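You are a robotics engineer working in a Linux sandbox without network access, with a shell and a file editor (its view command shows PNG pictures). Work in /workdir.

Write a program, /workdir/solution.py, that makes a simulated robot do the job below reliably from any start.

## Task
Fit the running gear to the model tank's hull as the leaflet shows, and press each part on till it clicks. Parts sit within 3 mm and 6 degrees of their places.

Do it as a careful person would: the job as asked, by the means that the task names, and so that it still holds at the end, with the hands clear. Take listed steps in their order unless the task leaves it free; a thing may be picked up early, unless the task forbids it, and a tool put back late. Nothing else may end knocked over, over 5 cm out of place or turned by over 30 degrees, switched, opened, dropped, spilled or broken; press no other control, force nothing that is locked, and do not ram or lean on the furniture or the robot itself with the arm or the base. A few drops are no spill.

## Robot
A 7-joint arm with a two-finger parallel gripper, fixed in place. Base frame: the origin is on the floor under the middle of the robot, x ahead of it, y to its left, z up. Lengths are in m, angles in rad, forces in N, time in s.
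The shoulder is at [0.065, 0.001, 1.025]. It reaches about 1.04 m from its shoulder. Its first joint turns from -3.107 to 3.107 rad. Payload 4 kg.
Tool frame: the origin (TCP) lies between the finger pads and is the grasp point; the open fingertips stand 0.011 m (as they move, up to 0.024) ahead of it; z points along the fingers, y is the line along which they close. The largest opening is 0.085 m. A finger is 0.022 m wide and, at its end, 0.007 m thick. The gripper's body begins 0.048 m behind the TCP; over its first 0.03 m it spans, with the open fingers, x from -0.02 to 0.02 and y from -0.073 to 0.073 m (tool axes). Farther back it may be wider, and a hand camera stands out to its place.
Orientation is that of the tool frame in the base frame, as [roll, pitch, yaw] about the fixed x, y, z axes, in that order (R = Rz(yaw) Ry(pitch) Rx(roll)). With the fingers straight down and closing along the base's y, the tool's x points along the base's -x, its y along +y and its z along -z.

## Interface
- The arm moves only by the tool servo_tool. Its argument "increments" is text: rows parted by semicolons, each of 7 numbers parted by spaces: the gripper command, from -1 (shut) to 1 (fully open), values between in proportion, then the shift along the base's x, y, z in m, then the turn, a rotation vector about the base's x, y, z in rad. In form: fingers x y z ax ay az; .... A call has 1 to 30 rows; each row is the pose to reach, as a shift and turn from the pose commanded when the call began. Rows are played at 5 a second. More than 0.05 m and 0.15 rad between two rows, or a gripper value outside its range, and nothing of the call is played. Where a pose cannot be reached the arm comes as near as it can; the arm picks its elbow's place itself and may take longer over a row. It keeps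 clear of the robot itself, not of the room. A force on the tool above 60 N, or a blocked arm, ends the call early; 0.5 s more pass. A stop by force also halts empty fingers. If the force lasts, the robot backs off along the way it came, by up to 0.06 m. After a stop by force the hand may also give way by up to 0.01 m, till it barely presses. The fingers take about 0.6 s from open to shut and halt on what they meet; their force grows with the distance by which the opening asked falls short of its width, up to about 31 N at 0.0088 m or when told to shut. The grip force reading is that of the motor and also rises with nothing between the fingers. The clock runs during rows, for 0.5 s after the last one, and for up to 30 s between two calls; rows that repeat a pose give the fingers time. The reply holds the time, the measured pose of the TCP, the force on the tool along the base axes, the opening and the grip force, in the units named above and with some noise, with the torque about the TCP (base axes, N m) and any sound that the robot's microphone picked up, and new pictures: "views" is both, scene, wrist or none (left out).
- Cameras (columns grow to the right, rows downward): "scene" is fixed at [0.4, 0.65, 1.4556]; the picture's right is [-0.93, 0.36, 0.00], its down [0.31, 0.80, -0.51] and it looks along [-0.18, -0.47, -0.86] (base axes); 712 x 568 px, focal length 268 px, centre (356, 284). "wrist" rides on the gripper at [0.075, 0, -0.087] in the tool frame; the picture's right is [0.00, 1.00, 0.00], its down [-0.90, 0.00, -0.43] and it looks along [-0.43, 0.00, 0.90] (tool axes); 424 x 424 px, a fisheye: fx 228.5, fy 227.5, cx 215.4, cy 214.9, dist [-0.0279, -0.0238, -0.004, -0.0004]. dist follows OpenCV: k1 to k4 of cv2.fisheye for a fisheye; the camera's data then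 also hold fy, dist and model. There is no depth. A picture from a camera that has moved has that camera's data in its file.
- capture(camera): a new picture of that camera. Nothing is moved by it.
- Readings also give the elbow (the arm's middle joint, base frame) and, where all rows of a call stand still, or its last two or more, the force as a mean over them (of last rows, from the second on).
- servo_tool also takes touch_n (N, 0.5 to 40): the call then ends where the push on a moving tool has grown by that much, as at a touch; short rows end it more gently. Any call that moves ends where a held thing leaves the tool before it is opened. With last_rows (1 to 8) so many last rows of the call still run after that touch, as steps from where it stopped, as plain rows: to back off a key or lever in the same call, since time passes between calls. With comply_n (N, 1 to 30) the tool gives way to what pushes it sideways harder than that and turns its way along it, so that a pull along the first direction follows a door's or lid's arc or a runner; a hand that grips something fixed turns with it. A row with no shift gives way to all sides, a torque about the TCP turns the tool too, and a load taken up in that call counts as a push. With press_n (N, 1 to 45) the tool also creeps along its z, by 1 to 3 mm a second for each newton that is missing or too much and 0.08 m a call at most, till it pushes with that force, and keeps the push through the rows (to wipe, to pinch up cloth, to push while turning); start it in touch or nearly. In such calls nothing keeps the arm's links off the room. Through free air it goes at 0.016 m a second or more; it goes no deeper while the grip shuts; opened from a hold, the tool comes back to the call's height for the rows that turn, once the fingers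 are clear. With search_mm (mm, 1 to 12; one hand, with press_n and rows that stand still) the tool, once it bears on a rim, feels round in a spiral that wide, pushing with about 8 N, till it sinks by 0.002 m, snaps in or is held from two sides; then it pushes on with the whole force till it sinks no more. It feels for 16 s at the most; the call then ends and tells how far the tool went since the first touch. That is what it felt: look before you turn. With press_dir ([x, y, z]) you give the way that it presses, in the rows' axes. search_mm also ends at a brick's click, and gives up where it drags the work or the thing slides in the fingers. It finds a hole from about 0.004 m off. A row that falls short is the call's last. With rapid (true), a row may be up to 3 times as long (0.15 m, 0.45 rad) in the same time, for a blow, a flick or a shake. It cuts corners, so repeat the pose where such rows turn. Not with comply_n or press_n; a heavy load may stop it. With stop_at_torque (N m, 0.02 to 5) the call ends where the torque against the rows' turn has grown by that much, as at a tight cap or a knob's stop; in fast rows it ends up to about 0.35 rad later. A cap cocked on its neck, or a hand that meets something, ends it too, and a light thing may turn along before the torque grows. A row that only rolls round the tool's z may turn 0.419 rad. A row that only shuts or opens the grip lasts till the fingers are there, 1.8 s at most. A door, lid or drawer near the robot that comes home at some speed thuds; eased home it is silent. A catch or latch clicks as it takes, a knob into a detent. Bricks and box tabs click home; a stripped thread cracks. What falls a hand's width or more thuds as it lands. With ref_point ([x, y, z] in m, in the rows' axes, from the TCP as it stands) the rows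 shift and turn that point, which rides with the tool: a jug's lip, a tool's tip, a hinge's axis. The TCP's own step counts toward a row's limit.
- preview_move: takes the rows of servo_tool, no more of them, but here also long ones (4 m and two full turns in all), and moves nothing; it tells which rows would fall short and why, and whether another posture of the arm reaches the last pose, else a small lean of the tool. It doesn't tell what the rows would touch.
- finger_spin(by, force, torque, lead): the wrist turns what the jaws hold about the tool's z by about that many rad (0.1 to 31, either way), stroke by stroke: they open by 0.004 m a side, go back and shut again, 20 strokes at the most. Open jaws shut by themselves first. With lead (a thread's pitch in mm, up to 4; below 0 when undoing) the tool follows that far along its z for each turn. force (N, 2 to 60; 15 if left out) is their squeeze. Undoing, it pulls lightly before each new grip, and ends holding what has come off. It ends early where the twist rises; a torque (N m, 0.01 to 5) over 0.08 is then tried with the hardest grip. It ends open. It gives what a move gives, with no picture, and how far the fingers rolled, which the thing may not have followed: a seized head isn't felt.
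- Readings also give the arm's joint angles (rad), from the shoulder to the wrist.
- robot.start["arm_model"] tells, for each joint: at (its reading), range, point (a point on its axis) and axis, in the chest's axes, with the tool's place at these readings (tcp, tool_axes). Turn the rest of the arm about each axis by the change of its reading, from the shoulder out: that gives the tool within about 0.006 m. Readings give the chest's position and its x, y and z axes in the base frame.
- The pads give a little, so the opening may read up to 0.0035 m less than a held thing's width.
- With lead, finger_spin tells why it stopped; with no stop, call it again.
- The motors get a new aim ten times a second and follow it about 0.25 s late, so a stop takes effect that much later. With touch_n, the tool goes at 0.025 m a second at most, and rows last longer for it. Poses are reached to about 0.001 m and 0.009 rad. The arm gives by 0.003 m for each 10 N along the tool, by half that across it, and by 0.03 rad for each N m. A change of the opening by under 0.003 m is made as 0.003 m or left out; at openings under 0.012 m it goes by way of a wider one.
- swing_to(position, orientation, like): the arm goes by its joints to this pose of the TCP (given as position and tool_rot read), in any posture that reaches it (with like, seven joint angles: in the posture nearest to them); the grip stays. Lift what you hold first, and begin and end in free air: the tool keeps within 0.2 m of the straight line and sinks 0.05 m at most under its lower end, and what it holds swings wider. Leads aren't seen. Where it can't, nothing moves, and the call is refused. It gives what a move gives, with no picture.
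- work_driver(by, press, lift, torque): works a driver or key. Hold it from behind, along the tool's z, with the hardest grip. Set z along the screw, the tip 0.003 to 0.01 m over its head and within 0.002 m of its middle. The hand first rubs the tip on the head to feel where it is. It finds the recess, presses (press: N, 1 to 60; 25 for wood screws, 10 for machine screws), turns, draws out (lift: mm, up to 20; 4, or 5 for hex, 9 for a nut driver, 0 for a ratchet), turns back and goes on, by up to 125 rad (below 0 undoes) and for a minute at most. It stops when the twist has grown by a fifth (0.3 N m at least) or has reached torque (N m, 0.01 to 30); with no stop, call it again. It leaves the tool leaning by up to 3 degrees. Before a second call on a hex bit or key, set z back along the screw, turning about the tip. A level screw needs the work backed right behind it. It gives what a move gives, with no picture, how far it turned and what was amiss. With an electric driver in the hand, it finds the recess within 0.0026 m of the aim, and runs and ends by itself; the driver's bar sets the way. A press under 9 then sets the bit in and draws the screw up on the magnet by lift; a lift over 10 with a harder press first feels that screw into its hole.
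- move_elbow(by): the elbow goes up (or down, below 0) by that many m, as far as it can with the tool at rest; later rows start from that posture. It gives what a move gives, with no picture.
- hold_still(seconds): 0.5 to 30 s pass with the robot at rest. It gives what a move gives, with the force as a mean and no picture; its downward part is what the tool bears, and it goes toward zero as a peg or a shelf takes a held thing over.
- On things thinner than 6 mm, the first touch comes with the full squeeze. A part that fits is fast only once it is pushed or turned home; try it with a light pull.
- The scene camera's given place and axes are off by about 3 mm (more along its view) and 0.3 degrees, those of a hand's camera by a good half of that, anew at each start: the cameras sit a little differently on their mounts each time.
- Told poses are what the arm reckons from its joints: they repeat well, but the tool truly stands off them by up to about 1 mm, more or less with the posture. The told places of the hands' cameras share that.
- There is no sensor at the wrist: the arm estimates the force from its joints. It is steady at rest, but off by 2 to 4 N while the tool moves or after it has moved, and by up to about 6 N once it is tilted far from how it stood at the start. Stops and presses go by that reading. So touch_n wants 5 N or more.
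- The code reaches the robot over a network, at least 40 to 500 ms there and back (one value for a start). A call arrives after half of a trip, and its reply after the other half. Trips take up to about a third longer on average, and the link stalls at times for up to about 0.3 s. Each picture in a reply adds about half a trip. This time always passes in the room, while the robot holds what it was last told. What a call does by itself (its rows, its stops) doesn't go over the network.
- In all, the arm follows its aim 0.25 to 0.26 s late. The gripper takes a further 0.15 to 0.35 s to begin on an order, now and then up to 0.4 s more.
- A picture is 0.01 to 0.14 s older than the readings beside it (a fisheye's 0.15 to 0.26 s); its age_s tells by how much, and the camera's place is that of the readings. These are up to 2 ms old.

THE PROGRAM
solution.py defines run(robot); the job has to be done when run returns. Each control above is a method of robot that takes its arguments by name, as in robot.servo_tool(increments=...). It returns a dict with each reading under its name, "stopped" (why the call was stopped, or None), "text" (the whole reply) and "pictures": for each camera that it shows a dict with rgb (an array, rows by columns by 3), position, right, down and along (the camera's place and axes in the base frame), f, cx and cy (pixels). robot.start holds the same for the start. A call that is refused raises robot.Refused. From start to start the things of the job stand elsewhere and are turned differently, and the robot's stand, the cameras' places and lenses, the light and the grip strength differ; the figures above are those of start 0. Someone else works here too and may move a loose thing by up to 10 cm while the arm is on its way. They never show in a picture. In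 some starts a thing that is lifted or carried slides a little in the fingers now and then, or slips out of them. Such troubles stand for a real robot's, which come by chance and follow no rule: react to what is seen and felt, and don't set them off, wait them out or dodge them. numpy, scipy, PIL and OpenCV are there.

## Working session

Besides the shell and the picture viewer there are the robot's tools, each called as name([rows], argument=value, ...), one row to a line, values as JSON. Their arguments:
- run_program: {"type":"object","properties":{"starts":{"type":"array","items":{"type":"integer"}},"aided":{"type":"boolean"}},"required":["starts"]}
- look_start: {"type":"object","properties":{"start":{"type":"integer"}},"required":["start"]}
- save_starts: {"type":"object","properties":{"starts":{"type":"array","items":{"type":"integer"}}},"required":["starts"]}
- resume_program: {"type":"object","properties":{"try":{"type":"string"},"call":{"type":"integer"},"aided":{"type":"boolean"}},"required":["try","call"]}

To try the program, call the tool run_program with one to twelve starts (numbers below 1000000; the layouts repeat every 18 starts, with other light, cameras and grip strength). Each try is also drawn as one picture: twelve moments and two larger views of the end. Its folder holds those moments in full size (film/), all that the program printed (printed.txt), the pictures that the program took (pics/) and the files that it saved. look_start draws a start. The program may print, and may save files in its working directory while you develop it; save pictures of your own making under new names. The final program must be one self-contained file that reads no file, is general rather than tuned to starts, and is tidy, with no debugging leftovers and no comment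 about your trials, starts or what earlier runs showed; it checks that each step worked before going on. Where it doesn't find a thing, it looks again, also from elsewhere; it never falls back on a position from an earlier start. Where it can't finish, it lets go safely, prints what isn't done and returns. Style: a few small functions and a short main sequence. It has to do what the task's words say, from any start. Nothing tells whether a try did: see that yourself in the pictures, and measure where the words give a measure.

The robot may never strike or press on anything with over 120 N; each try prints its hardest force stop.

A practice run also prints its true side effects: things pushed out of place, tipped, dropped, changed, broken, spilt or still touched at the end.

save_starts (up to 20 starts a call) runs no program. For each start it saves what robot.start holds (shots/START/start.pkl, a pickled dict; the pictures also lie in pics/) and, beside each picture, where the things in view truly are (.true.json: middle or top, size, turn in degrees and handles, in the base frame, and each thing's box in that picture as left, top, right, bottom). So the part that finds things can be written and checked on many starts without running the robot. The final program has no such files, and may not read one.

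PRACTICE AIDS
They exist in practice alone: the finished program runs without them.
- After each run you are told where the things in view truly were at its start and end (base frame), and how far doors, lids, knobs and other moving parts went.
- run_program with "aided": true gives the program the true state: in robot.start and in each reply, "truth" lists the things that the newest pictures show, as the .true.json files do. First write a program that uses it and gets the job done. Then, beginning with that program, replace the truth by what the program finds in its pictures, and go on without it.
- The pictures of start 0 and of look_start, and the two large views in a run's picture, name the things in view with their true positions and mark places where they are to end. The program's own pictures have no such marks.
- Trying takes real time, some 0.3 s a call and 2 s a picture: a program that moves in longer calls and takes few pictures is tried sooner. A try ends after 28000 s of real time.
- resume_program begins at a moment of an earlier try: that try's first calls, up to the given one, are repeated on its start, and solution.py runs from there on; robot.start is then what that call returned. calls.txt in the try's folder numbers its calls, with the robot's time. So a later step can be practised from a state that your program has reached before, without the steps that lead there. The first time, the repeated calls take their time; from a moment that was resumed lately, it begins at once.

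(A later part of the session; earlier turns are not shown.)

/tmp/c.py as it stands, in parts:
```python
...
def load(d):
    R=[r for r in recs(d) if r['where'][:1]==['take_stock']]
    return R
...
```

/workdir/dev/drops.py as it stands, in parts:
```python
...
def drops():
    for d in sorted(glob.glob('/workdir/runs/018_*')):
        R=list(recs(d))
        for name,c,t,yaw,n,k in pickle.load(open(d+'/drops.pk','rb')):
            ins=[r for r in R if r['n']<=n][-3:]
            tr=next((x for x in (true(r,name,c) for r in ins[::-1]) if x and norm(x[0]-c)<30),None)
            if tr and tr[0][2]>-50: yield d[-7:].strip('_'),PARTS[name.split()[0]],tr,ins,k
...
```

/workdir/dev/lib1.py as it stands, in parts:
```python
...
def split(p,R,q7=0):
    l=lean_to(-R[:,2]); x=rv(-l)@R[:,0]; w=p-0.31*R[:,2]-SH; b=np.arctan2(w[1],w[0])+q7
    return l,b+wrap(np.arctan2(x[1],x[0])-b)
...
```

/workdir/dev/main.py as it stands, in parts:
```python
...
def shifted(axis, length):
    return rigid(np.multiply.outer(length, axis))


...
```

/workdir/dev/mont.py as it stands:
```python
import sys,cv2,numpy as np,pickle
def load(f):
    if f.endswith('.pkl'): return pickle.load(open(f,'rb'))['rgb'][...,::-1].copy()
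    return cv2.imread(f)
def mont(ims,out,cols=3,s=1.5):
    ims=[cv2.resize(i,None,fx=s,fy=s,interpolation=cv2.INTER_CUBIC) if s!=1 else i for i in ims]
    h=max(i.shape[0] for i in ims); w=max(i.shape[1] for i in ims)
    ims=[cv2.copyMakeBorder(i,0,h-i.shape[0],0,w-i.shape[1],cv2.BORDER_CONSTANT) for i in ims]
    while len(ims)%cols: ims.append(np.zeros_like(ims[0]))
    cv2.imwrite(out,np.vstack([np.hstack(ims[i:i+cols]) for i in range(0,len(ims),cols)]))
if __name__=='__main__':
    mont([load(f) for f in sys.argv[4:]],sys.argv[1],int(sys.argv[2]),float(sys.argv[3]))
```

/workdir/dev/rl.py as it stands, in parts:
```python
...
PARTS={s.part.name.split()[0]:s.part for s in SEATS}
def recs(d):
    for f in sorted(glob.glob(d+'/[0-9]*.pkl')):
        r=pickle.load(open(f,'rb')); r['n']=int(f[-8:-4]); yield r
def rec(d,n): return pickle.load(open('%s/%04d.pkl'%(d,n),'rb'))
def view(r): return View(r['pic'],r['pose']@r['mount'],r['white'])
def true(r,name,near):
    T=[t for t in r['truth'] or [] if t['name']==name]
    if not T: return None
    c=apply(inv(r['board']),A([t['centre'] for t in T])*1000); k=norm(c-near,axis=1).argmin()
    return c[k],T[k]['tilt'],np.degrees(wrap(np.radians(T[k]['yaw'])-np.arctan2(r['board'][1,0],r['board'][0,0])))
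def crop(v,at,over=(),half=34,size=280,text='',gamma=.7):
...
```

```bash
cd /workdir && cat dev/mk.sh dev/rec.py dev/x_drop2.py dev/lg dev/sum dev/ed.py dev/rl.py; ls runs | tail -30
```

```text
cd /workdir; cat dev/main.py dev/rec.py "$@" > solution.py; python -c "import solution"


# ---- dev recorder
import pickle as _pk, time as _tm, traceback as _tb
np.set_printoptions(suppress=True, precision=1, linewidth=200)
_S = {'n': 0, 'arm': None, 'truth': None, 'where': []}
def _log(*a):
    with open('log.txt', 'a') as f: print(*a, file=f)
def _ps(P): return '%s t%.0f>%.0f h%.0f' % (P[:3, 3], min(tilt(P), 180 - tilt(P)), np.degrees(np.arctan2(*(P[1::-1, 2] * np.sign(P[2, 2])))), np.degrees(np.arctan2(P[1, 0], P[0, 0])))
def _true(name, P, frame=np.eye(4)):
    a = _S['arm']; T = [t for t in _S['truth'] or [] if t['name'] == name]
    if not T: return ''
    c = apply(inv(a.board), np.array([t['centre'] for t in T]) * 1000); k = norm(c - P[:3, 3], axis=1).argmin()
    return 'TRUE %s t%s yaw%.0f' % (apply(inv(frame), c)[k], T[k]['tilt'], np.degrees(wrap(np.radians(T[k]['yaw']) - np.arctan2(a.board[1, 0], a.board[0, 0]))))
_call = Arm.call
def _rcall(self, control, **k):
    _S['arm'] = self; _call(self, control, **k); _S['n'] += 1; r = self.reply
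    _log('   #%d %.0fs %s %s w%.1f/%.0f f%s %s' % (_S['n'], r['clock'], control[:5], _ps(self.pose), self.width, r['gripper_force'], np.array(r['ft_force']), ' '.join(x for x in k if x != 'increments')), r['stopped'] or '', r.get('heard') or '', r.get('the tool went since the first touch') or '', 'q', np.array(r['joint angles'])[[2, 5, 6]])
    if r.get('pictures'):
        _S['truth'] = r.get('truth')
        _pk.dump(dict(pic=r['pictures']['wrist'], pose=self.pose, board=self.board, mount=self.mount, white=self.white, truth=r.get('truth'), width=self.width, where=list(_S['where'])), open('%04d.pkl' % _S['n'], 'wb'))
Arm.call = _rcall
def _trace(name, show):
    f = globals().get(name)
    def g(*a, **k):
        t = _tm.process_time(); _S['where'].append(name + ''.join(':' + (x.part if isinstance(x, Seat) else x).name.split()[0] for x in a if isinstance(x, (Part, Seat))))
        try: r = f(*a, **k)
        except Trouble as e: _log(name, 'TROUBLE', e); raise
        finally: _S['where'].pop()
        if show: _log(name, '(%.1f)' % (_tm.process_time() - t), show(r, *a))
        return r
    if f: globals()[name] = g
def _mid(p, P): return P @ rigid((-5.3 * (p is HOUSING), 0, p.height / 2))
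_trace('recognise', lambda r, p, v, *x: '%s %s s%.2f %s' % (p.name, _ps(_mid(p, r)), match(v, p.shape, r[None])[0], _true(p.name, r)))
_trace('shows', lambda r, v, p, P: '%s %s s%.2f %.2f' % (r, _ps(_mid(p, P)), match(v, p.shape, P[None])[0], match(v, p.shape, P[None], 3)[0]))
_trace('choose', lambda r, a, b, P, c, pts: None if r is None else '%s cost %.1f strain %.1f overlap %.1f' % (_ps(P[r]), c[r], a.strain(P[r]), overlap(P[r][None], pts, b.blocks())[0]))
_trace('pick', lambda r, a, b, p: 'hold %s' % ('' if r is None else _ps(r)))
_trace('take_stock', lambda r, a, b: '%s mount %s' % (_ps(a.board), a.mount[:3, 3]))
for _n in ('put_on', 'press_home', 'push_from_above', 'sag', 'lay_down', 'fit', 'find_board'): _trace(_n, lambda r, *a: r)
_trace('perch', lambda r, *a: r)
_trace('hull_offset', lambda r, v: _ps(r))
for _n in ('survey', 'inspect'): _trace(_n, None)
_run = run
def run(robot):
    try: _run(robot)
    except Exception: _log(_tb.format_exc()); print(_tb.format_exc()[-600:])
    print('clock', _S['arm'].reply['clock'], 'calls', _S['n'])

# dev: let parts go on the way to the hull, and let the program recover
_put_on, _run2 = put_on, run
def put_on(a, s, hold, goal):
    i = [k for k, x in enumerate(SEATS) if x is s][0]; rng = _S['rng']
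    if i not in _S['drop']: return _put_on(a, s, hold, goal)
    _S['drop'].remove(i); a.rise()
    rows = a.path(a.above(goal), True)[:26]; near = np.flatnonzero(beside(rows[:, :3, 3], TANK) < 25); j = (rng.choice(near) if len(near) else len(rows) - 1) + 1
    rows = np.concatenate([rows[:j + 2], rows[min(j + 1, len(rows) - 1)][None].repeat(3, 0)])
    start, poses = a.board @ a.pose, a.board @ rows
    turns = Rotation.from_matrix(poses[:, :3, :3] @ start[:3, :3].T).as_rotvec()
    g = np.where(np.arange(len(rows)) >= j - 1, (2 * s.part.radius + 8) * 2 / WIDEST - 1, (2 * s.part.radius - 8) * 2 / WIDEST - 1)
    R = np.c_[g, (poses - start)[:, :3, 3] / 1000, turns]
    a.call('servo_tool', increments=';'.join(' '.join('%.5f' % v for v in r) for r in R))
    _log('DROPPED', i); raise Slip('DROP %d at call %d' % (i, _S['n']))
def run(robot):
    _S['rng'] = np.random.default_rng(int(robot.start['pictures']['wrist']['rgb'].astype(int).sum()))
    _S['drop'] = [_S['rng'].integers(4), 4 + _S['rng'].integers(4), *(8 + _S['rng'].choice(4, 2, replace=False))]
    _run2(robot)
#!/bin/sh
# lg dir from to : compact log between call numbers
awk -v a=$2 -v b=$3 '/^   #/{n=substr($1,2)+0} n>=a&&n<=b' /workdir/runs/$1/log.txt | sed 's/press_n search_mm press_dir/SEARCH/; s/press_n press_dir/PRESS/; s/  */ /g; s/; the commanded pose.*\(one\|got\)//; s/the force on the tool changed by as much as was asked/touch/; s/ servo//; s/\[ /[/g; s/ \]/]/g' | cut -c1-190
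#!/bin/sh
for d in /workdir/runs/$1_*; do echo $(basename $d) sag $(grep -h "^sag" $d/log.txt | awk '$3>1.6{print $3}') snaps $(grep -c snap $d/log.txt) search $(grep -c search_mm $d/log.txt) top $(grep -c ^push_from $d/log.txt) elbow $(grep -c move_ $d/log.txt) lay $(grep -c ^lay_down $d/log.txt) thud $(grep -c thud $d/log.txt) body $(grep -c "robot's body" $d/log.txt) false $(grep -c "^shows.*False" $d/log.txt); done
class E:
    def __enter__(s): s.s=open('/workdir/dev/main.py').read(); return s
    def __exit__(s,t,*a):
        if t is None: open('/workdir/dev/main.py','w').write(s.s)
    def rep(s,a,b):
        assert s.s.count(a)==1,(s.s.count(a),a); s.s=s.s.replace(a,b)
    def block(s,start,new,indent=''):
        """replace the def/class that begins with `start`"""
        import re
        assert s.s.count('\n'+indent+start)==1,(s.s.count('\n'+indent+start),start)
        i=s.s.index('\n'+indent+start)+1
        m=re.compile(r'\n\n+(?= {0,%d}\S)'%len(indent)).search(s.s,i); j=m.start() if m else len(s.s.rstrip())
        s.s=s.s[:i]+new.strip('\n')+s.s[j:]
import sys,glob,pickle,re
sys.path.insert(0,'/workdir/dev')
from main import *
from mont import mont
A=np.array
np.set_printoptions(suppress=True,precision=1,linewidth=200)
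PARTS={s.part.name.split()[0]:s.part for s in SEATS}
def recs(d):
    for f in sorted(glob.glob(d+'/[0-9]*.pkl')):
        r=pickle.load(open(f,'rb')); r['n']=int(f[-8:-4]); yield r
def rec(d,n): return pickle.load(open('%s/%04d.pkl'%(d,n),'rb'))
def view(r): return View(r['pic'],r['pose']@r['mount'],r['white'])
def true(r,name,near):
    T=[t for t in r['truth'] or [] if t['name']==name]
    if not T: return None
    c=apply(inv(r['board']),A([t['centre'] for t in T])*1000); k=norm(c-near,axis=1).argmin()
    return c[k],T[k]['tilt'],np.degrees(wrap(np.radians(T[k]['yaw'])-np.arctan2(r['board'][1,0],r['board'][0,0])))
def crop(v,at,over=(),half=34,size=280,text='',gamma=.7):
    c=v.pixels(A([at])); cx,cy=float(c[0][0,0]),float(c[1][0,0])
    s=size/(2*half*v.picture['f']/norm(v.pose[:3,3]-at)); W=np.array([[s,0,size/2-s*cx],[0,s,size/2-s*cy]])
    im=cv2.warpAffine(v.picture['rgb'][...,::-1].copy(),W,(size,size),flags=cv2.INTER_CUBIC); im=(255*(im/255)**gamma).astype(np.uint8)
    for (shape,pose),col in zip(over,((0,255,0),(255,0,255),(0,0,255))):
        ray=(inv(pose)@v.pose)[:3,3]-shape[:,:3]; a,b=(ray*shape[:,6:9]).sum(1)>0,(ray*shape[:,9:12]).sum(1)>0
        u=v.pixels(shape[np.where(shape[:,13]==SMOOTH,a!=b,a|b),:3],pose[None])
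        for x,y in zip(u[0][0],u[1][0]):
            q=W@[x,y,1]; cv2.circle(im,(int(q[0]*4),int(q[1]*4)),3,col,-1,cv2.LINE_AA,2)
    cv2.putText(im,text,(3,14),0,0.45,(255,255,255),1,cv2.LINE_AA)
    return im
def fake(r):
    a=Arm.__new__(Arm); a.board=r['board']; P=r['board']@r['pose']
    a.reply=dict(position=P[:3,3]/1000,tool_rot=Rotation.from_matrix(P[:3,:3]).as_euler('xyz')); return a
017_start63
017_start64
017_start66
017_start67
017_start68
017_start70
018_start0
018_start1
018_start13
018_start16
018_start17
018_start3
018_start38
018_start4
018_start5
018_start6
018_start7
018_start8
019_start0
019_start1
019_start13
019_start16
019_start17
019_start2
019_start3
019_start4
019_start5
019_start6
019_start8
019_start9
```

```bash
cd /workdir && for d in runs/019_*; do echo "== $d"; cat $d/printed.txt | cut -c1-170 | uniq -c | head -40; done
```

```text
== runs/019_start0
      1 inner road wheel: DROP 1 at call 53
      7 inner road wheel: it has slipped out
      1 Stopped: the inner road wheel would not go on. Not fitted: inner road wheel, inner road wheel, inner road wheel, outer road wheel, outer road wheel, outer road wheel, out
      1 clock 720.8 calls 379
== runs/019_start1
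      1 inner road wheel: DROP 3 at call 96
      1 outer road wheel: DROP 6 at call 194
      1 idler wheel: DROP 8 at call 284
      1 idler wheel: it has slipped out
      4 idler wheel: it does not click
      1 idler wheel: it has slipped out
      1 idler wheel: it does not click
      1 Stopped: the idler wheel would not go on. Not fitted: idler wheel, final drive housing, drive sprocket, sprocket hub cover
      1 clock 1164.0 calls 589
== runs/019_start13
      1 inner road wheel: DROP 2 at call 74
      1 outer road wheel: DROP 4 at call 147
      1 idler wheel: DROP 8 at call 260
      1 final drive housing: DROP 9 at call 313
      1 clock 1111.5 calls 489
== runs/019_start16
      1 inner road wheel: DROP 1 at call 53
      2 inner road wheel: it has slipped out
      1 inner road wheel: it does not click
      1 inner road wheel: it has slipped out
      1 inner road wheel: it does not click
      2 inner road wheel: it has slipped out
      1 Stopped: the inner road wheel would not go on. Not fitted: inner road wheel, inner road wheel, inner road wheel, outer road wheel, outer road wheel, outer road wheel, out
      1 clock 673.3 calls 362
== runs/019_start17
      1 inner road wheel: DROP 2 at call 74
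      1 inner road wheel: it has moved
      1 outer road wheel: it has moved
      1 outer road wheel: DROP 7 at call 265
      1 drive sprocket: DROP 10 at call 377
      1 sprocket hub cover: DROP 11 at call 435
      1 sprocket hub cover: there is no room to grip it
      1 sprocket hub cover: it is nowhere in sight
      1 sprocket hub cover: there is no room to grip it
      2 sprocket hub cover: it is nowhere in sight
      1 sprocket hub cover: there is no room to grip it
      1 sprocket hub cover: it is nowhere in sight
      1 sprocket hub cover: there is no room to grip it
      1 Stopped: the sprocket hub cover would not go on. Not fitted: sprocket hub cover
      1 clock 1613.7 calls 725
== runs/019_start2
      1 inner road wheel: it has slipped out
      1 inner road wheel: DROP 1 at call 84
      7 inner road wheel: it has slipped out
      1 Stopped: the inner road wheel would not go on. Not fitted: inner road wheel, inner road wheel, inner road wheel, outer road wheel, outer road wheel, outer road wheel, out
      1 clock 832.5 calls 408
== runs/019_start3
      1 inner road wheel: DROP 1 at call 55
      1 outer road wheel: DROP 6 at call 195
      1 final drive housing: DROP 9 at call 340
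      1 final drive housing: the fingers missed it
      6 final drive housing: there is no room to grip it
      1 Stopped: the final drive housing would not go on. Not fitted: final drive housing, drive sprocket, sprocket hub cover
      1 clock 976.6 calls 509
== runs/019_start4
      1 inner road wheel: DROP 0 at call 32
      4 inner road wheel: there is no room to grip it
      1 inner road wheel: it has moved
      1 inner road wheel: there is no room to grip it
      1 outer road wheel: DROP 6 at call 331
      1 idler wheel: DROP 8 at call 422
      2 idler wheel: it has moved
      2 idler wheel: there is no room to grip it
      1 idler wheel: it has moved
      2 idler wheel: there is no room to grip it
      1 Stopped: the idler wheel would not go on. Not fitted: idler wheel, final drive housing, drive sprocket, sprocket hub cover
      1 clock 1391.1 calls 672
== runs/019_start5
      1 inner road wheel: DROP 3 at call 95
      8 inner road wheel: there is no room to grip it
      1 Stopped: the inner road wheel would not go on. Not fitted: inner road wheel, outer road wheel, outer road wheel, outer road wheel, outer road wheel, idler wheel, final dr
      1 clock 573.7 calls 281
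== runs/019_start6
      1 inner road wheel: DROP 0 at call 32
      1 outer road wheel: it has slipped out
      1 outer road wheel: DROP 6 at call 222
      1 final drive housing: DROP 9 at call 316
      8 final drive housing: there is no room to grip it
      1 Stopped: the final drive housing would not go on. Not fitted: final drive housing, drive sprocket, sprocket hub cover
      1 clock 953.9 calls 502
== runs/019_start8
      1 inner road wheel: DROP 1 at call 53
      1 outer road wheel: DROP 6 at call 188
      9 outer road wheel: it is nowhere in sight
      1 Stopped: the outer road wheel would not go on. Not fitted: outer road wheel, idler wheel, final drive housing, drive sprocket, sprocket hub cover
      1 clock 1477.4 calls 675
== runs/019_start9
      1 inner road wheel: DROP 0 at call 32
      6 inner road wheel: it has slipped out
      1 Stopped: the inner road wheel would not go on. Not fitted: inner road wheel, inner road wheel, inner road wheel, inner road wheel, outer road wheel, outer road wheel, out
      1 clock 630.4 calls 328
```

```bash
cd /workdir && dev/lg 019_start0 52 112 | cut -c1-170; echo; grep -n "60 N\|above" runs/019_start2/log.txt runs/019_start16/log.txt | grep -v push_from | cut -c1-250
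```

```text
 #52 102s [-220.7 67.8 164.9] t1>42 h10 w44.0/31 f[-1.7 0.1 -1.3] q [0.3 1.5 -1.7]
 #53 104s [-118.2 37.4 165.5] t0>-23 h4 w51.6/0 f[-0.5 1.6 -0.8] q [0.4 1.3 -1.6]
DROPPED 1
 #54 106s [-118.3 37.5 165.4] t0>-9 h4 w59.7/0 f[-0.5 1.7 -0.8] q [0.4 1.3 -1.6]
 #55 111s [-219.6 100.2 164.9] t0>164 h-180 w85.3/0 f[-0.8 2.5 -0.5] q [-0.2 1.6 1.1]
 #56 112s [-219.2 100.3 164.9] t0>-149 h180 w85.3/0 f[-1. 2.4 -0.3] views q [-0.2 1.6 1.1]
 #57 114s [-41.6 99.9 165.] t0>11 h-180 w85.3/0 f[-3.3 0.7 -0.5] q [-0.3 1.4 1.3]
 #58 115s [-40.2 99.9 165.2] t0>11 h-180 w85.3/0 f[-2.6 1.5 -0.3] views q [-0.3 1.4 1.3]
 #59 117s [140.2 100. 164.8] t0>5 h-180 w85.3/0 f[-1.4 0. -1.4] q [-0.3 1.4 1.6]
 #60 118s [140.2 99.9 164.9] t0>11 h180 w85.3/0 f[-1.3 -0.3 -1.] views q [-0.3 1.4 1.6]
 #61 120s [319.6 100. 164.7] t1>-126 h-180 w85.3/0 f[-2. 0.5 -0.8] q [-0.3 1.6 1.9]
 #62 121s [319.3 99.9 165.2] t1>-131 h-180 w85.3/0 f[-2. 0.5 -1.] views q [-0.3 1.6 1.9]
 #63 126s [220.5 -89.9 165.7] t0>105 h-0 w85.3/0 f[-2.1 -0.1 0.5] q [0.4 1.1 -1.]
 #64 127s [220.4 -89.8 165.] t1>103 h0 w85.3/0 f[-2. 0.7 0.2] views q [0.4 1.1 -1.]
 #65 129s [39.5 -90.1 165.5] t0>168 h-0 w85.3/0 f[0. 0.9 -0.5] q [0.4 1. -1.4]
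 #66 130s [39.9 -90. 165.1] t0>39 h-0 w85.3/0 f[0. 0.6 -0.7] views q [0.4 1. -1.4]
 #67 132s [-140.2 -90.2 164.] t0>168 h-0 w85.3/0 f[-1. 0.6 -0.2] q [0.4 1. -1.8]
 #68 133s [-139.8 -90.3 164.3] t0>16 h-0 w85.3/0 f[-1.2 0.7 -0.2] views q [0.4 1. -1.8]
 #69 135s [-319.7 -88.9 165.2] t0>-138 h-0 w85.3/0 f[-1.7 -0.3 0.3] q [0.4 1.2 -2.1]
 #70 137s [-320.6 -89.4 165.3] t0>-131 h-0 w85.3/0 f[-1.2 -0.4 0.6] views q [0.4 1.2 -2.1]
hull_offset (0.1) [-0. 0. 0.] t0>0 h0
 #71 140s [-154.9 56.3 165.2] t1>22 h-0 w85.3/0 f[-1.4 1.3 0.] q [0.4 1.3 -1.7]
 #72 141s [-154.3 56.2 164.8] t0>90 h0 w85.3/0 f[-1.3 0.3 0.8] views q [0.4 1.3 -1.7]
 #73 142s [-314.8 133.8 163.8] t13>-62 h1 w85.3/0 f[-1.2 0.2 -3.1] q [0.3 1.3 -2.]
 #74 143s [-315.5 134.1 164.8] t13>-62 h1 w85.3/0 f[-1.4 1. -1.3] views q [0.3 1.3 -2.]
 #75 146s [-314.9 -42.6 165.4] t0>90 h-0 w85.3/0 f[-1.5 0.1 -0.4] q [0.3 1.3 -2.]
 #76 148s [-315. -43.5 165.7] t0>38 h-0 w85.3/0 f[-1.2 -0.7 0.2] views q [0.4 1.3 -2.]
recognise (3.4) inner road wheel [-191.2 54.8 5.7] t1>-60 h90 s0.58 TRUE [-191.2 55.9 5.3] t180 yaw-177
shows (0.0) True [-191.2 54.8 5.7] t1>-60 h90 s0.58 0.63
choose (0.3) [-194.4 54.1 26.5] t9>-166 h10 cost 4.2 strain 0.0 overlap 0.0
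 #77 153s [-198.6 53.9 164.9] t9>-166 h10 w54.3/0 f[-0.7 0.3 -1.1] q [0.4 1.4 -1.7]
 #78 158s [-197. 53. 50.] t9>-166 h10 w54.3/0 f[-0.5 0.3 1.1] touch_n q [0.4 1.2 -1.7]
 #79 159s [-196.9 53. 50.2] t9>-166 h10 w54.3/0 f[-0.5 0.2 1.1] views q [0.4 1.2 -1.7]
shows (0.0) True [-191.9 55.3 5.6] t0>-67 h90 s0.37 0.52
 #80 161s [-195.4 54.1 25.7] t9>-169 h10 w54.3/0 f[-1.2 1.8 0.] touch_n q [0.4 1.1 -1.7]
 #81 163s [-195.5 54. 25.8] t9>-168 h10 w44.0/31 f[-1.2 1.8 0.] q [0.4 1.1 -1.7]
 #82 164s [-195.2 54. 39.1] t9>-168 h10 w44.0/31 f[-0.3 1.2 -0.5] touch_n q [0.4 1.1 -1.7]
pick (5.3) hold [-0.4 0. 26.] t9>179 h-80
choose (0.0) [-52.7 17.9 121.7] t9>-179 h0 cost 0.0 strain 0.0 overlap 0.0
 #83 166s [-195.1 54.1 163.8] t9>-170 h10 w44.0/31 f[-1.1 1.2 -0.5] q [0.4 1.4 -1.7]
 #84 167s [-53.5 18.4 165.7] t9>-177 h0 w44.0/30 f[-0.8 0.7 0.] q [0.4 1.2 -1.7]
 #85 168s [-52.3 17.3 142.7] t9>179 h-0 w44.0/31 f[-2.4 1.6 -1.2] q [0.4 1.2 -1.7]
 #86 169s [-52.5 17.3 142.3] t9>179 h-0 w44.0/31 f[-2.2 1.8 -1.4] views q [0.4 1.2 -1.7]
sag (0.0) -0.0
 #87 171s [-52.3 17.8 129.7] t9>-178 h-0 w44.0/31 f[0.2 1.9 0.2] touch_n stopped in row 1: touch q [0.4 1.1 -1.7]
 #88 173s [-52.3 17.9 129.6] t9>-177 h-0 w44.0/31 f[-2.4 -1.5 12.9] PRESS q [0.4 1.1 -1.7]
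 #89 178s [-54.2 17.8 120.7] t9>-171 h0 w44.0/31 f[-0.1 1.1 0.4] PRESS search_mm stopped in row 7: it sank and bears again, or is held from two sides [-0.0016, 0.0012, -0
put_on (0.1) None
 #90 180s [-54.2 18. 120.5] t9>-171 h-0 w44.0/31 f[-4.1 -3.6 21.1] PRESS q [0.4 1.1 -1.7]
 #91 183s [-54.2 17.9 120.5] t9>-171 h-0 w52.4/0 f[-0.5 1.2 0.1] q [0.4 1.1 -1.7]
 #92 184s [-54.4 18.1 152.6] t9>-171 h-0 w52.4/0 f[-1.6 0.2 -0.1] q [0.4 1.2 -1.7]
 #93 185s [-54.5 17.9 164.] t9>-171 h-0 w52.4/0 f[-1.1 1.1 -1.1] q [0.4 1.2 -1.7]
 #94 186s [-50.4 18.7 165.3] t0>-61 h0 w23.5/0 f[-0.4 1.5 0.] q [0.4 1.2 -1.5]
 #95 188s [-49.8 18.3 130.1] t0>110 h-0 w23.5/0 f[-2. 0.7 0.2] touch_n q [0.4 1.1 -1.5]
 #96 190s [-49.7 18.8 129.9] t0>-17 h-0 w24.8/4 f[-5.9 -3.9 24.7] PRESS q [0.4 1.1 -1.5]
 #97 192s [-49.9 19.4 130.] t0>-90 h-0 w25.9/6 f[-7. -7.1 35.8] PRESS q [0.4 1.1 -1.5]
push_from_above TROUBLE it has slipped out
press_home TROUBLE it has slipped out
 #98 194s [-49.7 18. 141.] t0>110 h-0 w31.6/0 f[-1.8 0.3 -1.2] q [0.4 1.1 -1.5]
 #99 195s [-49.6 18.3 165.6] t0>90 h-0 w31.6/0 f[-3.1 1.2 -0.9] q [0.4 1.2 -1.6]
 #100 200s [-219.3 99.8 164.3] t0>90 h-180 w85.3/0 f[-0.4 0.1 0.2] q [-0.3 1.6 1.1]
 #101 201s [-219.9 99.6 164.4] t0>-90 h-180 w85.3/0 f[-0.4 -0.2 0.6] views q [-0.3 1.6 1.1]
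 #102 204s [-40.6 100.7 164.3] t0>90 h-180 w85.3/0 f[-0.2 1.6 -1.2] q [-0.3 1.4 1.3]
 #103 206s [-39.9 101. 164.5] t0>-90 h-180 w85.3/0 f[0.2 1.4 -0.9] views q [-0.3 1.4 1.3]
 #104 207s [139.9 99.4 165.8] t0>-28 h-180 w85.3/0 f[-0.7 2.4 -0.8] q [-0.3 1.4 1.6]
 #105 208s [140.3 99.1 165.4] t0>90 h-180 w85.3/0 f[-0.8 2.3 -0.2] views q [-0.3 1.4 1.6]
 #106 211s [320.1 99.8 164.2] t1>-106 h-180 w85.3/0 f[-1.8 0.7 -1.5] q [-0.3 1.6 1.9]
 #107 212s [319.8 99.9 164.7] t1>-112 h-180 w85.3/0 f[-1.9 1. -1.4] views q [-0.3 1.6 1.9]
 #108 217s [220. -89.7 165.6] t0>-163 h-0 w85.3/0 f[0.5 1.4 0.3] q [0.4 1. -1.]
 #109 218s [219.8 -89.4 165.3] t0>175 h0 w85.3/0 f[0.5 1.3 0.3] views q [0.4 1. -1.]
 #110 220s [39.7 -90.9 164.6] t0>-158 h-0 w85.3/0 f[-0.7 1.7 -0.5] q [0.3 1. -1.4]
 #111 221s [40.1 -90.9 164.4] t0>90 h0 w85.3/0 f[-0.2 1.3 -0.2] views q [0.3 1. -1.4]
 #112 223s [-140.5 -89.1 165.4] t0>-90 h-0 w85.3/0 f[-0.1 1.3 -0.5] q [0.3 1. -1.8]

runs/019_start2/log.txt:187:   #142 316s servo [-48.5  19.1 130.3] t0>164 h-180 w22.9/0 f[-1.6 -0.5  1.8] press_n press_dir stopped in row 6: the force on the tool passed its limit at 60 N (the readings are from after the stop); the commanded pose is
runs/019_start16/log.txt:123:   #94 188s servo [-49.6  19.8 130.5] t0>-58 h-179 w23.2/0 f[0.5 0.4 0.9] press_n press_dir stopped in row 7: the force on the tool passed its limit at 60 N (the readings are from after the stop); the commanded pose is no
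```

```bash
cd /workdir && cat dev/mont.py; cat > /tmp/a.py <<'EOF'
from rl import *
up={'inner':[], 'idler':[]}; dn={'inner':[], 'idler':[]}
for d in sorted(glob.glob('runs/019_*')):
    for r in recs(d):
        w=r['where']
        if w and w[-1].startswith('pick:') and w[-1][5:] in up:
            k=w[-1][5:]; p=PARTS[k]
            t=true(r,p.name,(r['pose']@shifted(Z,45))[:3,3])
            if t is None: continue
            (dn if t[1]>150 else up if t[1]<30 else {k:[]})[k].append((d,r['n'],t))
for k in up: print(k,len(up[k]),len(dn[k]))
ims=[]
for k in up:
    for L in (up[k],dn[k]):
        seen=set(); row=[]
        for d,n,t in L:
            if (d,round(t[0][2]/50)) in seen: continue
            seen.add((d,round(t[0][2]/50)))
            row.append(crop(view(rec(d,n)),t[0],half=28,size=260,text='%s #%d t%d'%(d[9:],n,t[1])))
        row=row[:5]; row+=[0*ims[0]]*(5-len(row)) if len(row)<5 else []
        ims+=row
cv2.imwrite('v/faces.png',np.vstack([np.hstack(ims[i:i+5]) for i in range(0,20,5)]))
EOF
dev/py /tmp/a.py
```

```text
import sys,cv2,numpy as np,pickle
def load(f):
    if f.endswith('.pkl'): return pickle.load(open(f,'rb'))['rgb'][...,::-1].copy()
    return cv2.imread(f)
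def mont(ims,out,cols=3,s=1.5):
    ims=[cv2.resize(i,None,fx=s,fy=s,interpolation=cv2.INTER_CUBIC) if s!=1 else i for i in ims]
    h=max(i.shape[0] for i in ims); w=max(i.shape[1] for i in ims)
    ims=[cv2.copyMakeBorder(i,0,h-i.shape[0],0,w-i.shape[1],cv2.BORDER_CONSTANT) for i in ims]
    while len(ims)%cols: ims.append(np.zeros_like(ims[0]))
    cv2.imwrite(out,np.vstack([np.hstack(ims[i:i+cols]) for i in range(0,len(ims),cols)]))
if __name__=='__main__':
    mont([load(f) for f in sys.argv[4:]],sys.argv[1],int(sys.argv[2]),float(sys.argv[3]))
inner 49 31
idler 8 7
```

View /workdir/v/faces.png

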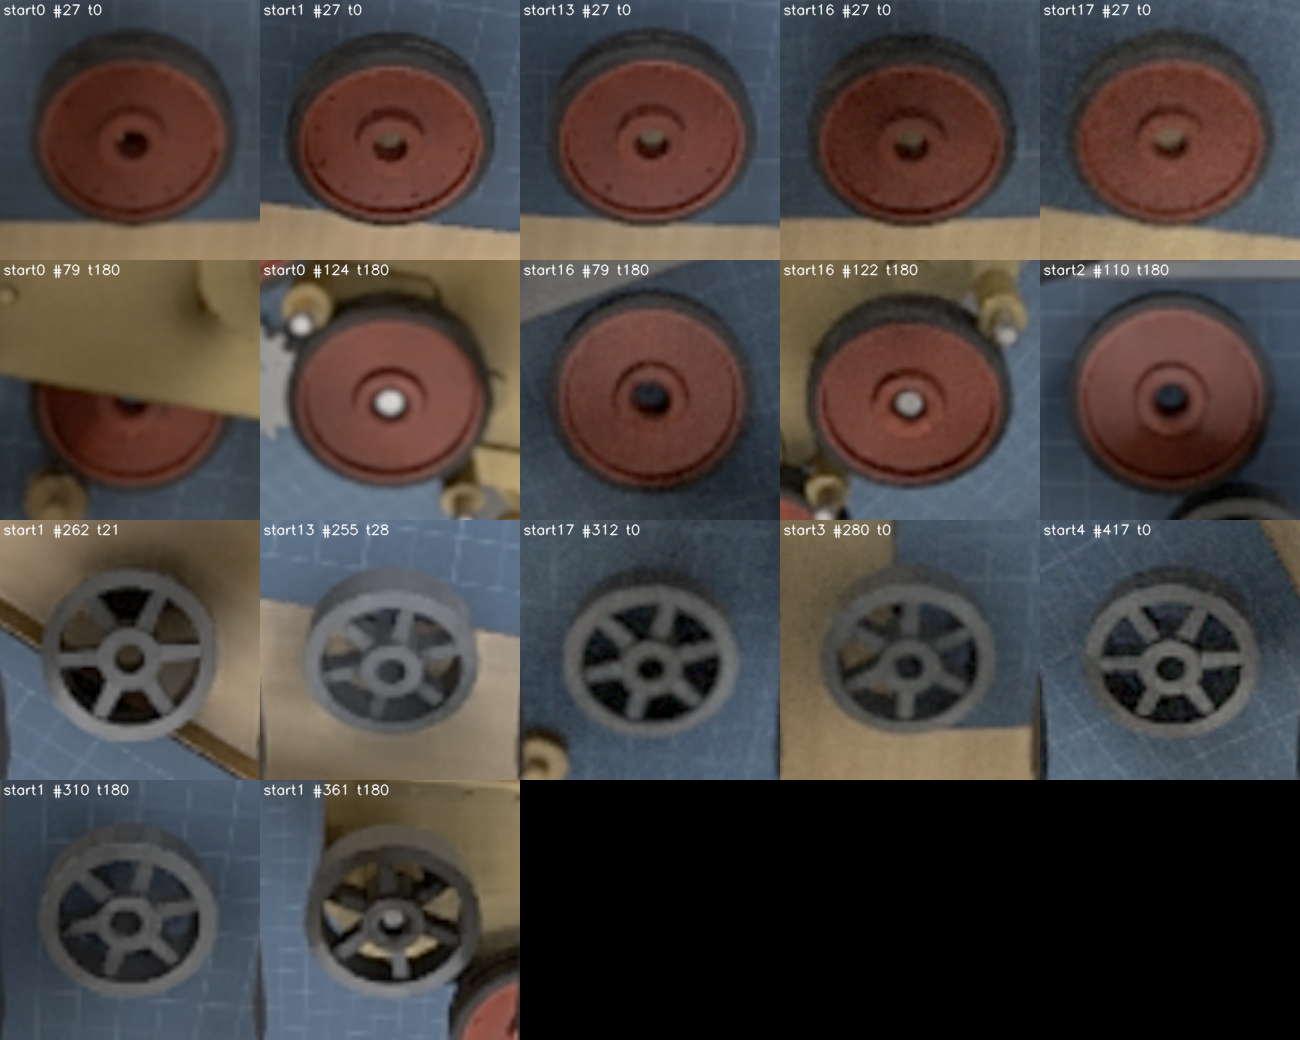

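```bash
cd /workdir && for s in 3 5 6 4 17; do echo "== $s"; grep -E "^(recognise|choose.*None|DROPPED|pick|lay_down|perch|.*TROUBLE)" runs/019_start$s/log.txt | grep -B3 -m3 "choose.*None" | cut -c1-170; done; echo; echo == 8; grep -E "^(recognise|choose|DROPPED|pick|lay_down|perch|.*TROUBLE|.*thud)" runs/019_start8/log.txt | grep -A8 "DROPPED 6" | cut -c1-170;  echo == 4; grep -E "^(recognise|choose|DROPPED|pick|lay_down|perch|.*TROUBLE|.*thud)" runs/019_start4/log.txt | grep -A12 "DROPPED 8" | cut -c1-170
```

```text
== 3
recognise (2.3) final drive housing [169.4  20.6  10. ] t0>-21 h64 s0.55 TRUE [169.4  19.2  10.5] t0 yaw64
pick TROUBLE the fingers missed it
recognise (2.3) final drive housing [160.5  24.1  10. ] t0>-14 h65 s0.51 TRUE [160.9  22.   10.5] t0 yaw63
choose (1.4) None
pick TROUBLE there is no room to grip it
recognise (3.2) final drive housing [160.1  24.3  10. ] t0>-143 h62 s0.50 TRUE [160.9  22.   10.5] t0 yaw63
choose (1.6) None
pick TROUBLE there is no room to grip it
recognise (3.3) final drive housing [160.2  24.3  10. ] t0>132 h63 s0.51 TRUE [160.9  22.   10.5] t0 yaw63
choose (1.7) None
== 5
pick (2.0) hold [-0.4  0.  23.6] t0>33 h100
DROPPED 3
recognise (3.5) inner road wheel [ 80.7 -50.3   5.5] t0>-30 h-90 s0.71 TRUE [ 80.8 -51.4   5.3] t0 yaw155
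choose (4.2) None
pick TROUBLE there is no room to grip it
recognise (3.6) inner road wheel [ 80.7 -50.3   5.5] t0>-1 h-45 s0.71 TRUE [ 80.8 -51.4   5.3] t0 yaw155
choose (4.3) None
pick TROUBLE there is no room to grip it
recognise (4.1) inner road wheel [ 80.5 -50.1   5.5] t0>-50 h0 s0.72 TRUE [ 80.8 -51.4   5.3] t0 yaw155
choose (4.6) None
== 6
pick (1.4) hold [ 0.2  0.  28.4] t0>83 h170
DROPPED 9
recognise (2.3) final drive housing [-53.9 -46.5  10. ] t0>-74 h33 s0.72 TRUE [-53.6 -45.7   9.9] t0 yaw33
choose (1.5) None
pick TROUBLE there is no room to grip it
recognise (2.1) final drive housing [-53.5 -46.4  10. ] t0>-107 h33 s0.72 TRUE [-53.6 -45.7   9.9] t0 yaw33
choose (1.5) None
pick TROUBLE there is no room to grip it
recognise (2.3) final drive housing [-53.4 -46.4  10.1] t0>66 h32 s0.72 TRUE [-53.6 -45.7   9.9] t0 yaw33
choose (1.6) None
== 4
pick (1.9) hold [ 0.1  0.  24.5] t0>-167 h-80
DROPPED 0
recognise (3.8) inner road wheel [-184.9   39.6    5.6] t0>170 h135 s0.61 TRUE [-184.8   39.1    4.9] t0 yaw-6
choose (4.5) None
pick TROUBLE there is no room to grip it
recognise (3.5) inner road wheel [-184.9   39.6    5.9] t1>-43 h-90 s0.61 TRUE [-184.8   39.1    4.9] t0 yaw-6
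choose (4.4) None
pick TROUBLE there is no room to grip it
recognise (3.6) inner road wheel [-184.8   39.9    5.5] t0>-133 h-90 s0.61 TRUE [-184.8   39.1    4.9] t0 yaw-6
choose (4.0) None
== 17
pick (2.0) hold [ 0.3  0.  25.9] t0>-54 h50
recognise (0.8) final drive housing [ -20.7 -101.3   10.1] t0>-49 h11 s0.65 TRUE [ -20.2 -101.5   10.4] t0 yaw10
pick (1.4) hold [-0.  0. 28.] t0>23 h160
choose (0.0) None
--
pick (3.8) hold [-0.4  0.  26. ] t0>-20 h60
DROPPED 11
recognise (4.0) sprocket hub cover [74.1 86.2 14.4] t16>179 h135 s0.44 TRUE [98.4 64.  98.4] t90 yaw150
choose (5.0) None
--
recognise (2.7) sprocket hub cover [-130.5   31.3   95.4] t81>135 h133 s0.47 TRUE [98.4 64.  98.4] t90 yaw150
pick TROUBLE it is nowhere in sight
recognise (3.5) sprocket hub cover [74.  86.3 14.3] t15>-178 h-90 s0.43 TRUE [98.4 64.  98.4] t90 yaw150
choose (4.9) None

== 8
DROPPED 6
perch (3.6) [-15.   12.  105.5]
recognise (4.6) outer road wheel [-21.9  18.2 116.5] t2>6 h178 s0.61 TRUE [-20.7  19.1 117.5] t0 yaw-0
recognise (4.8) outer road wheel [279.6 -27.1   9.4] t4>125 h45 s0.63 TRUE [280.3 -27.3  12.5] t9 yaw-19
choose (0.1) [279.  -26.2  26.4] t4>125 h15 cost 0.0 strain 0.0 overlap 0.0
pick (15.0) hold [ 0.3  0.  25.3] t0>-82 h-30
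choose (0.0) [ 36.   19.7 134.3] t0>83 h1 cost 0.0 strain 0.1 overlap 0.0
perch (3.2) [-15.   15.  105.5]
recognise (4.1) outer road wheel [-21.5  18.2 115.9] t3>-4 h45 s0.62 TRUE [-20.7  19.1 117.5] t0 yaw-0
== 4
DROPPED 8
   #423 860s servo [-143.9   49.7  164.5] t0>-119 h-0 w52.8/0 f[-0.4  1.8 -0.4]   thud  q [-0.9  1.2 -2.4]
perch (2.9) [-27.    9.  123.5]
recognise (2.6) idler wheel [-29.6   4.4 130.2] t65>-115 h-102 s0.47 TRUE [-1025.6 -1935.4  -732.1] t90 yaw-113
recognise (3.4) idler wheel [220.3 -93.1   6.1] t0>-57 h45 s0.27 TRUE [-1025.6 -1935.4  -732.1] t90 yaw-113
recognise (3.2) idler wheel [213.9 -94.4   6. ] t0>-90 h-135 s0.28 TRUE [-1025.6 -1935.4  -732.1] t90 yaw-113
recognise (3.4) idler wheel [-141.6   85.3   19.4] t78>-91 h-97 s0.49 TRUE [-1025.6 -1935.4  -732.1] t90 yaw-113
choose (1.3) [-151.3   96.9   35.2] t31>156 h89 cost 30.6 strain 0.2 overlap 2.0
pick TROUBLE it has moved
recognise (3.3) idler wheel [-143.8   83.9   18.5] t90>-89 h-163 s0.51 TRUE [-1025.6 -1935.4  -732.1] t90 yaw-113
choose (1.6) [-149.8   98.7   35.1] t28>131 h84 cost 38.1 strain 0.2 overlap 1.8
pick TROUBLE it has moved
recognise (3.2) idler wheel [-123.6   90.2   11.4] t12>177 h-92 s0.35 TRUE [-1025.6 -1935.4  -732.1] t90 yaw-113
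```

```bash
cd /workdir && cat dev/drops.py; for d in runs/018_*; do python - <<EOF
import pickle,numpy as np
np.set_printoptions(suppress=True,precision=0)
try:
    D=pickle.load(open('$d/drops.pk','rb'))
    print('$d'[9:], '; '.join('%s %s t%s'%(x[0].split()[0] if x[0][0]!='s' else 'cover',x[1],x[2]) for x in D))
except Exception as e: print(e)
EOF
done
```

```text
from rl import *
def drops():
    for d in sorted(glob.glob('/workdir/runs/018_*')):
        R=list(recs(d))
        for name,c,t,yaw,n,k in pickle.load(open(d+'/drops.pk','rb')):
            ins=[r for r in R if r['n']<=n][-3:]
            tr=next((x for x in (true(r,name,c) for r in ins[::-1]) if x and norm(x[0]-c)<30),None)
            if tr and tr[0][2]>-50: yield d[-7:].strip('_'),PARTS[name.split()[0]],tr,ins,k
if __name__=='__main__':
    ims=[]
    for d,p,(c,t,yaw),ins,k in drops():
        kind='TOP' if c[2]>60 else 'near' if beside(c,TANK)<45 else 'free'
        print(d,p.name[:9],c.round(),t,kind,end=' | ')
        if kind!='free' or t>40: ims.append(crop(view(ins[0]),c,half=42,size=190,text='%s %s t%d z%d'%(d[5:],p.name[:5],t,c[2])))
    while len(ims)%7: ims.append(ims[0]*0)
    cv2.imwrite('v/drops.png',np.vstack([np.hstack(ims[i:i+7]) for i in range(0,len(ims),7)]))
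start0 outer [ 23. -51.   8.] t0; idler [-108.   65.   98.] t178; final [162.  32.   8.] t141; drive [ -0. -27.  21.] t2; cover [-791.  210. -742.] t135
start1 inner [ 13.  40. 101.] t23; inner [-172.    3.    5.] t0; outer [ 85. 208.  -3.] t0; outer [ 1144. -1049.  -748.] t180
start13 idler [-150.  157.   -0.] t161; final [-112.   15.  125.] t27; drive [187.  -1.  10.] t0; cover [177.  56.   6.] t180
start16 outer [104. -57.   8.] t0; outer [103.  54.  99.] t6; idler [-142.   52.  109.] t34; final [222.  55.   8.] t141
start17 outer [-88.  10. 121.] t19; outer [-27.  54. 105.] t27; outer [ 58.   5. 114.] t0; outer [126.  53.  96.] t177; idler [-136.  -32.    6.] t0
start3 idler [-181.   52.    7.] t180; drive [104. -61.  11.] t160; cover [184.  50.   7.] t0
start38 inner [-241.  -51.   22.] t90; inner [-49.  18. 102.] t0; inner [-112.  -31.   12.] t17; inner [ 17. -69.   5.] t180; outer [168.  99.   8.] t0
start4 idler [-119.   57.   94.] t180; final [-49. 123.  16.] t19; drive [137. 121.  15.] t18; cover [ 77. -52.   6.] t180
start5 outer [-26.  19. 123.] t24; outer [ 99. 198.  -3.] t0; idler [-260.   24.    6.] t180; final [-116.   61.   98.] t0
start6 inner [-105.   19.  102.] t0; inner [-208.   24.   13.] t158; inner [-48. -39.   5.] t180; inner [ 35.  19. 114.] t7; outer [  -5. -160.   -2.] t166
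start7 outer [115. -51.   9.] t0; outer [ 90.  69. 102.] t3; outer [ 821.  449. -742.] t0; outer [177.   0.   9.] t0; idler [-163.   12.    7.] t0
start8 inner [-111.  -54.    5.] t180; inner [-208.   43.    9.] t170; inner [-1857.  -924.  -729.] t90; inner [120. -55.   9.] t10; outer [-111. -102.    8.] t177
```

```bash
cd /workdir && for d in runs/019_*; do grep -E "^(recognise|DROPPED|pick|lay_down|fit|.*TROUBLE)" $d/log.txt | grep -v "inner\|idler" | grep -A9 -E "^recognise.*s0.[5-7].*TRUE.* t1[0-9][0-9] " | cut -c1-150 | head -14 | sed "s/^/$(basename $d | cut -c10-) /"; done; echo; dev/sum 017; python - <<'EOF'
import glob,re
for d in sorted(glob.glob('/workdir/runs/01[579]_*')):
    L=open(d+'/log.txt').read().split('\n')
    for i,l in enumerate(L):
        if 'snap' in l:
            nxt=next(x for x in L[i:] if not x.startswith(' '))
            if not nxt.startswith(('put_on','press_home','push_from')): print(d,l[:150],nxt)
EOF
```

```text
13 recognise (2.2) final drive housing [ 63.1 -46.5   7.9] t39>102 h-22 s0.60 TRUE [ 63.  -46.1   7.7] t141 yaw-21
13 pick (3.9) hold [ 2.8  0.  21. ] t69>-0 h-26
13 lay_down (0.1) None
13 recognise (2.3) final drive housing [-194.8  -86.4   22.2] t85>-108 h-53 s0.57 TRUE [-186.6  -78.    12.7] t90 yaw160
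13 pick (2.9) hold [-3.1  0.  25.9] t36>-180 h-0
13 lay_down (0.1) None
13 recognise (3.0) final drive housing [-208.5 -103.7    8. ] t39>-170 h68 s0.60 TRUE [-208.5 -104.2    7.7] t141 yaw68
13 pick (3.9) hold [ 6.7  0.  16. ] t34>-180 h156
13 lay_down (0.1) None
13 recognise (3.2) final drive housing [-216.8  -94.2   15.1] t88>57 h147 s0.63 TRUE [-212.1  -85.1   12.7] t90 yaw149
13 pick (3.9) hold [-11.5   0.   20.4] t59>0 h67
13 lay_down (0.1) None
13 recognise (3.1) final drive housing [-236.1  -51.    21.4] t85>169 h155 s0.54 TRUE [-236.8  -54.7   12.7] t90 yaw79
13 pick (3.8) hold [ 1.8  0.  26.1] t66>0 h-179

017_start50 sag snaps 12 search 2 top 1 elbow 0 lay 1 thud 1 body 0 false 1
017_start56 sag snaps 12 search 1 top 1 elbow 0 lay 1 thud 0 body 0 false 0
017_start57 sag snaps 12 search 0 top 0 elbow 0 lay 1 thud 0 body 0 false 0
017_start60 sag snaps 12 search 0 top 0 elbow 0 lay 1 thud 0 body 0 false 0
017_start61 sag snaps 12 search 0 top 0 elbow 0 lay 2 thud 0 body 0 false 0
017_start62 sag snaps 12 search 1 top 1 elbow 0 lay 0 thud 1 body 0 false 0
017_start63 sag snaps 12 search 1 top 0 elbow 0 lay 1 thud 0 body 0 false 0
017_start64 sag snaps 12 search 0 top 1 elbow 0 lay 2 thud 0 body 0 false 0
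017_start66 sag snaps 12 search 0 top 0 elbow 0 lay 1 thud 0 body 0 false 1
017_start67 sag 4.0 snaps 12 search 1 top 0 elbow 0 lay 0 thud 0 body 0 false 0
017_start68 sag snaps 12 search 0 top 0 elbow 0 lay 1 thud 0 body 0 false 0
017_start70 sag snaps 12 search 0 top 1 elbow 0 lay 0 thud 0 body 0 false 1
```

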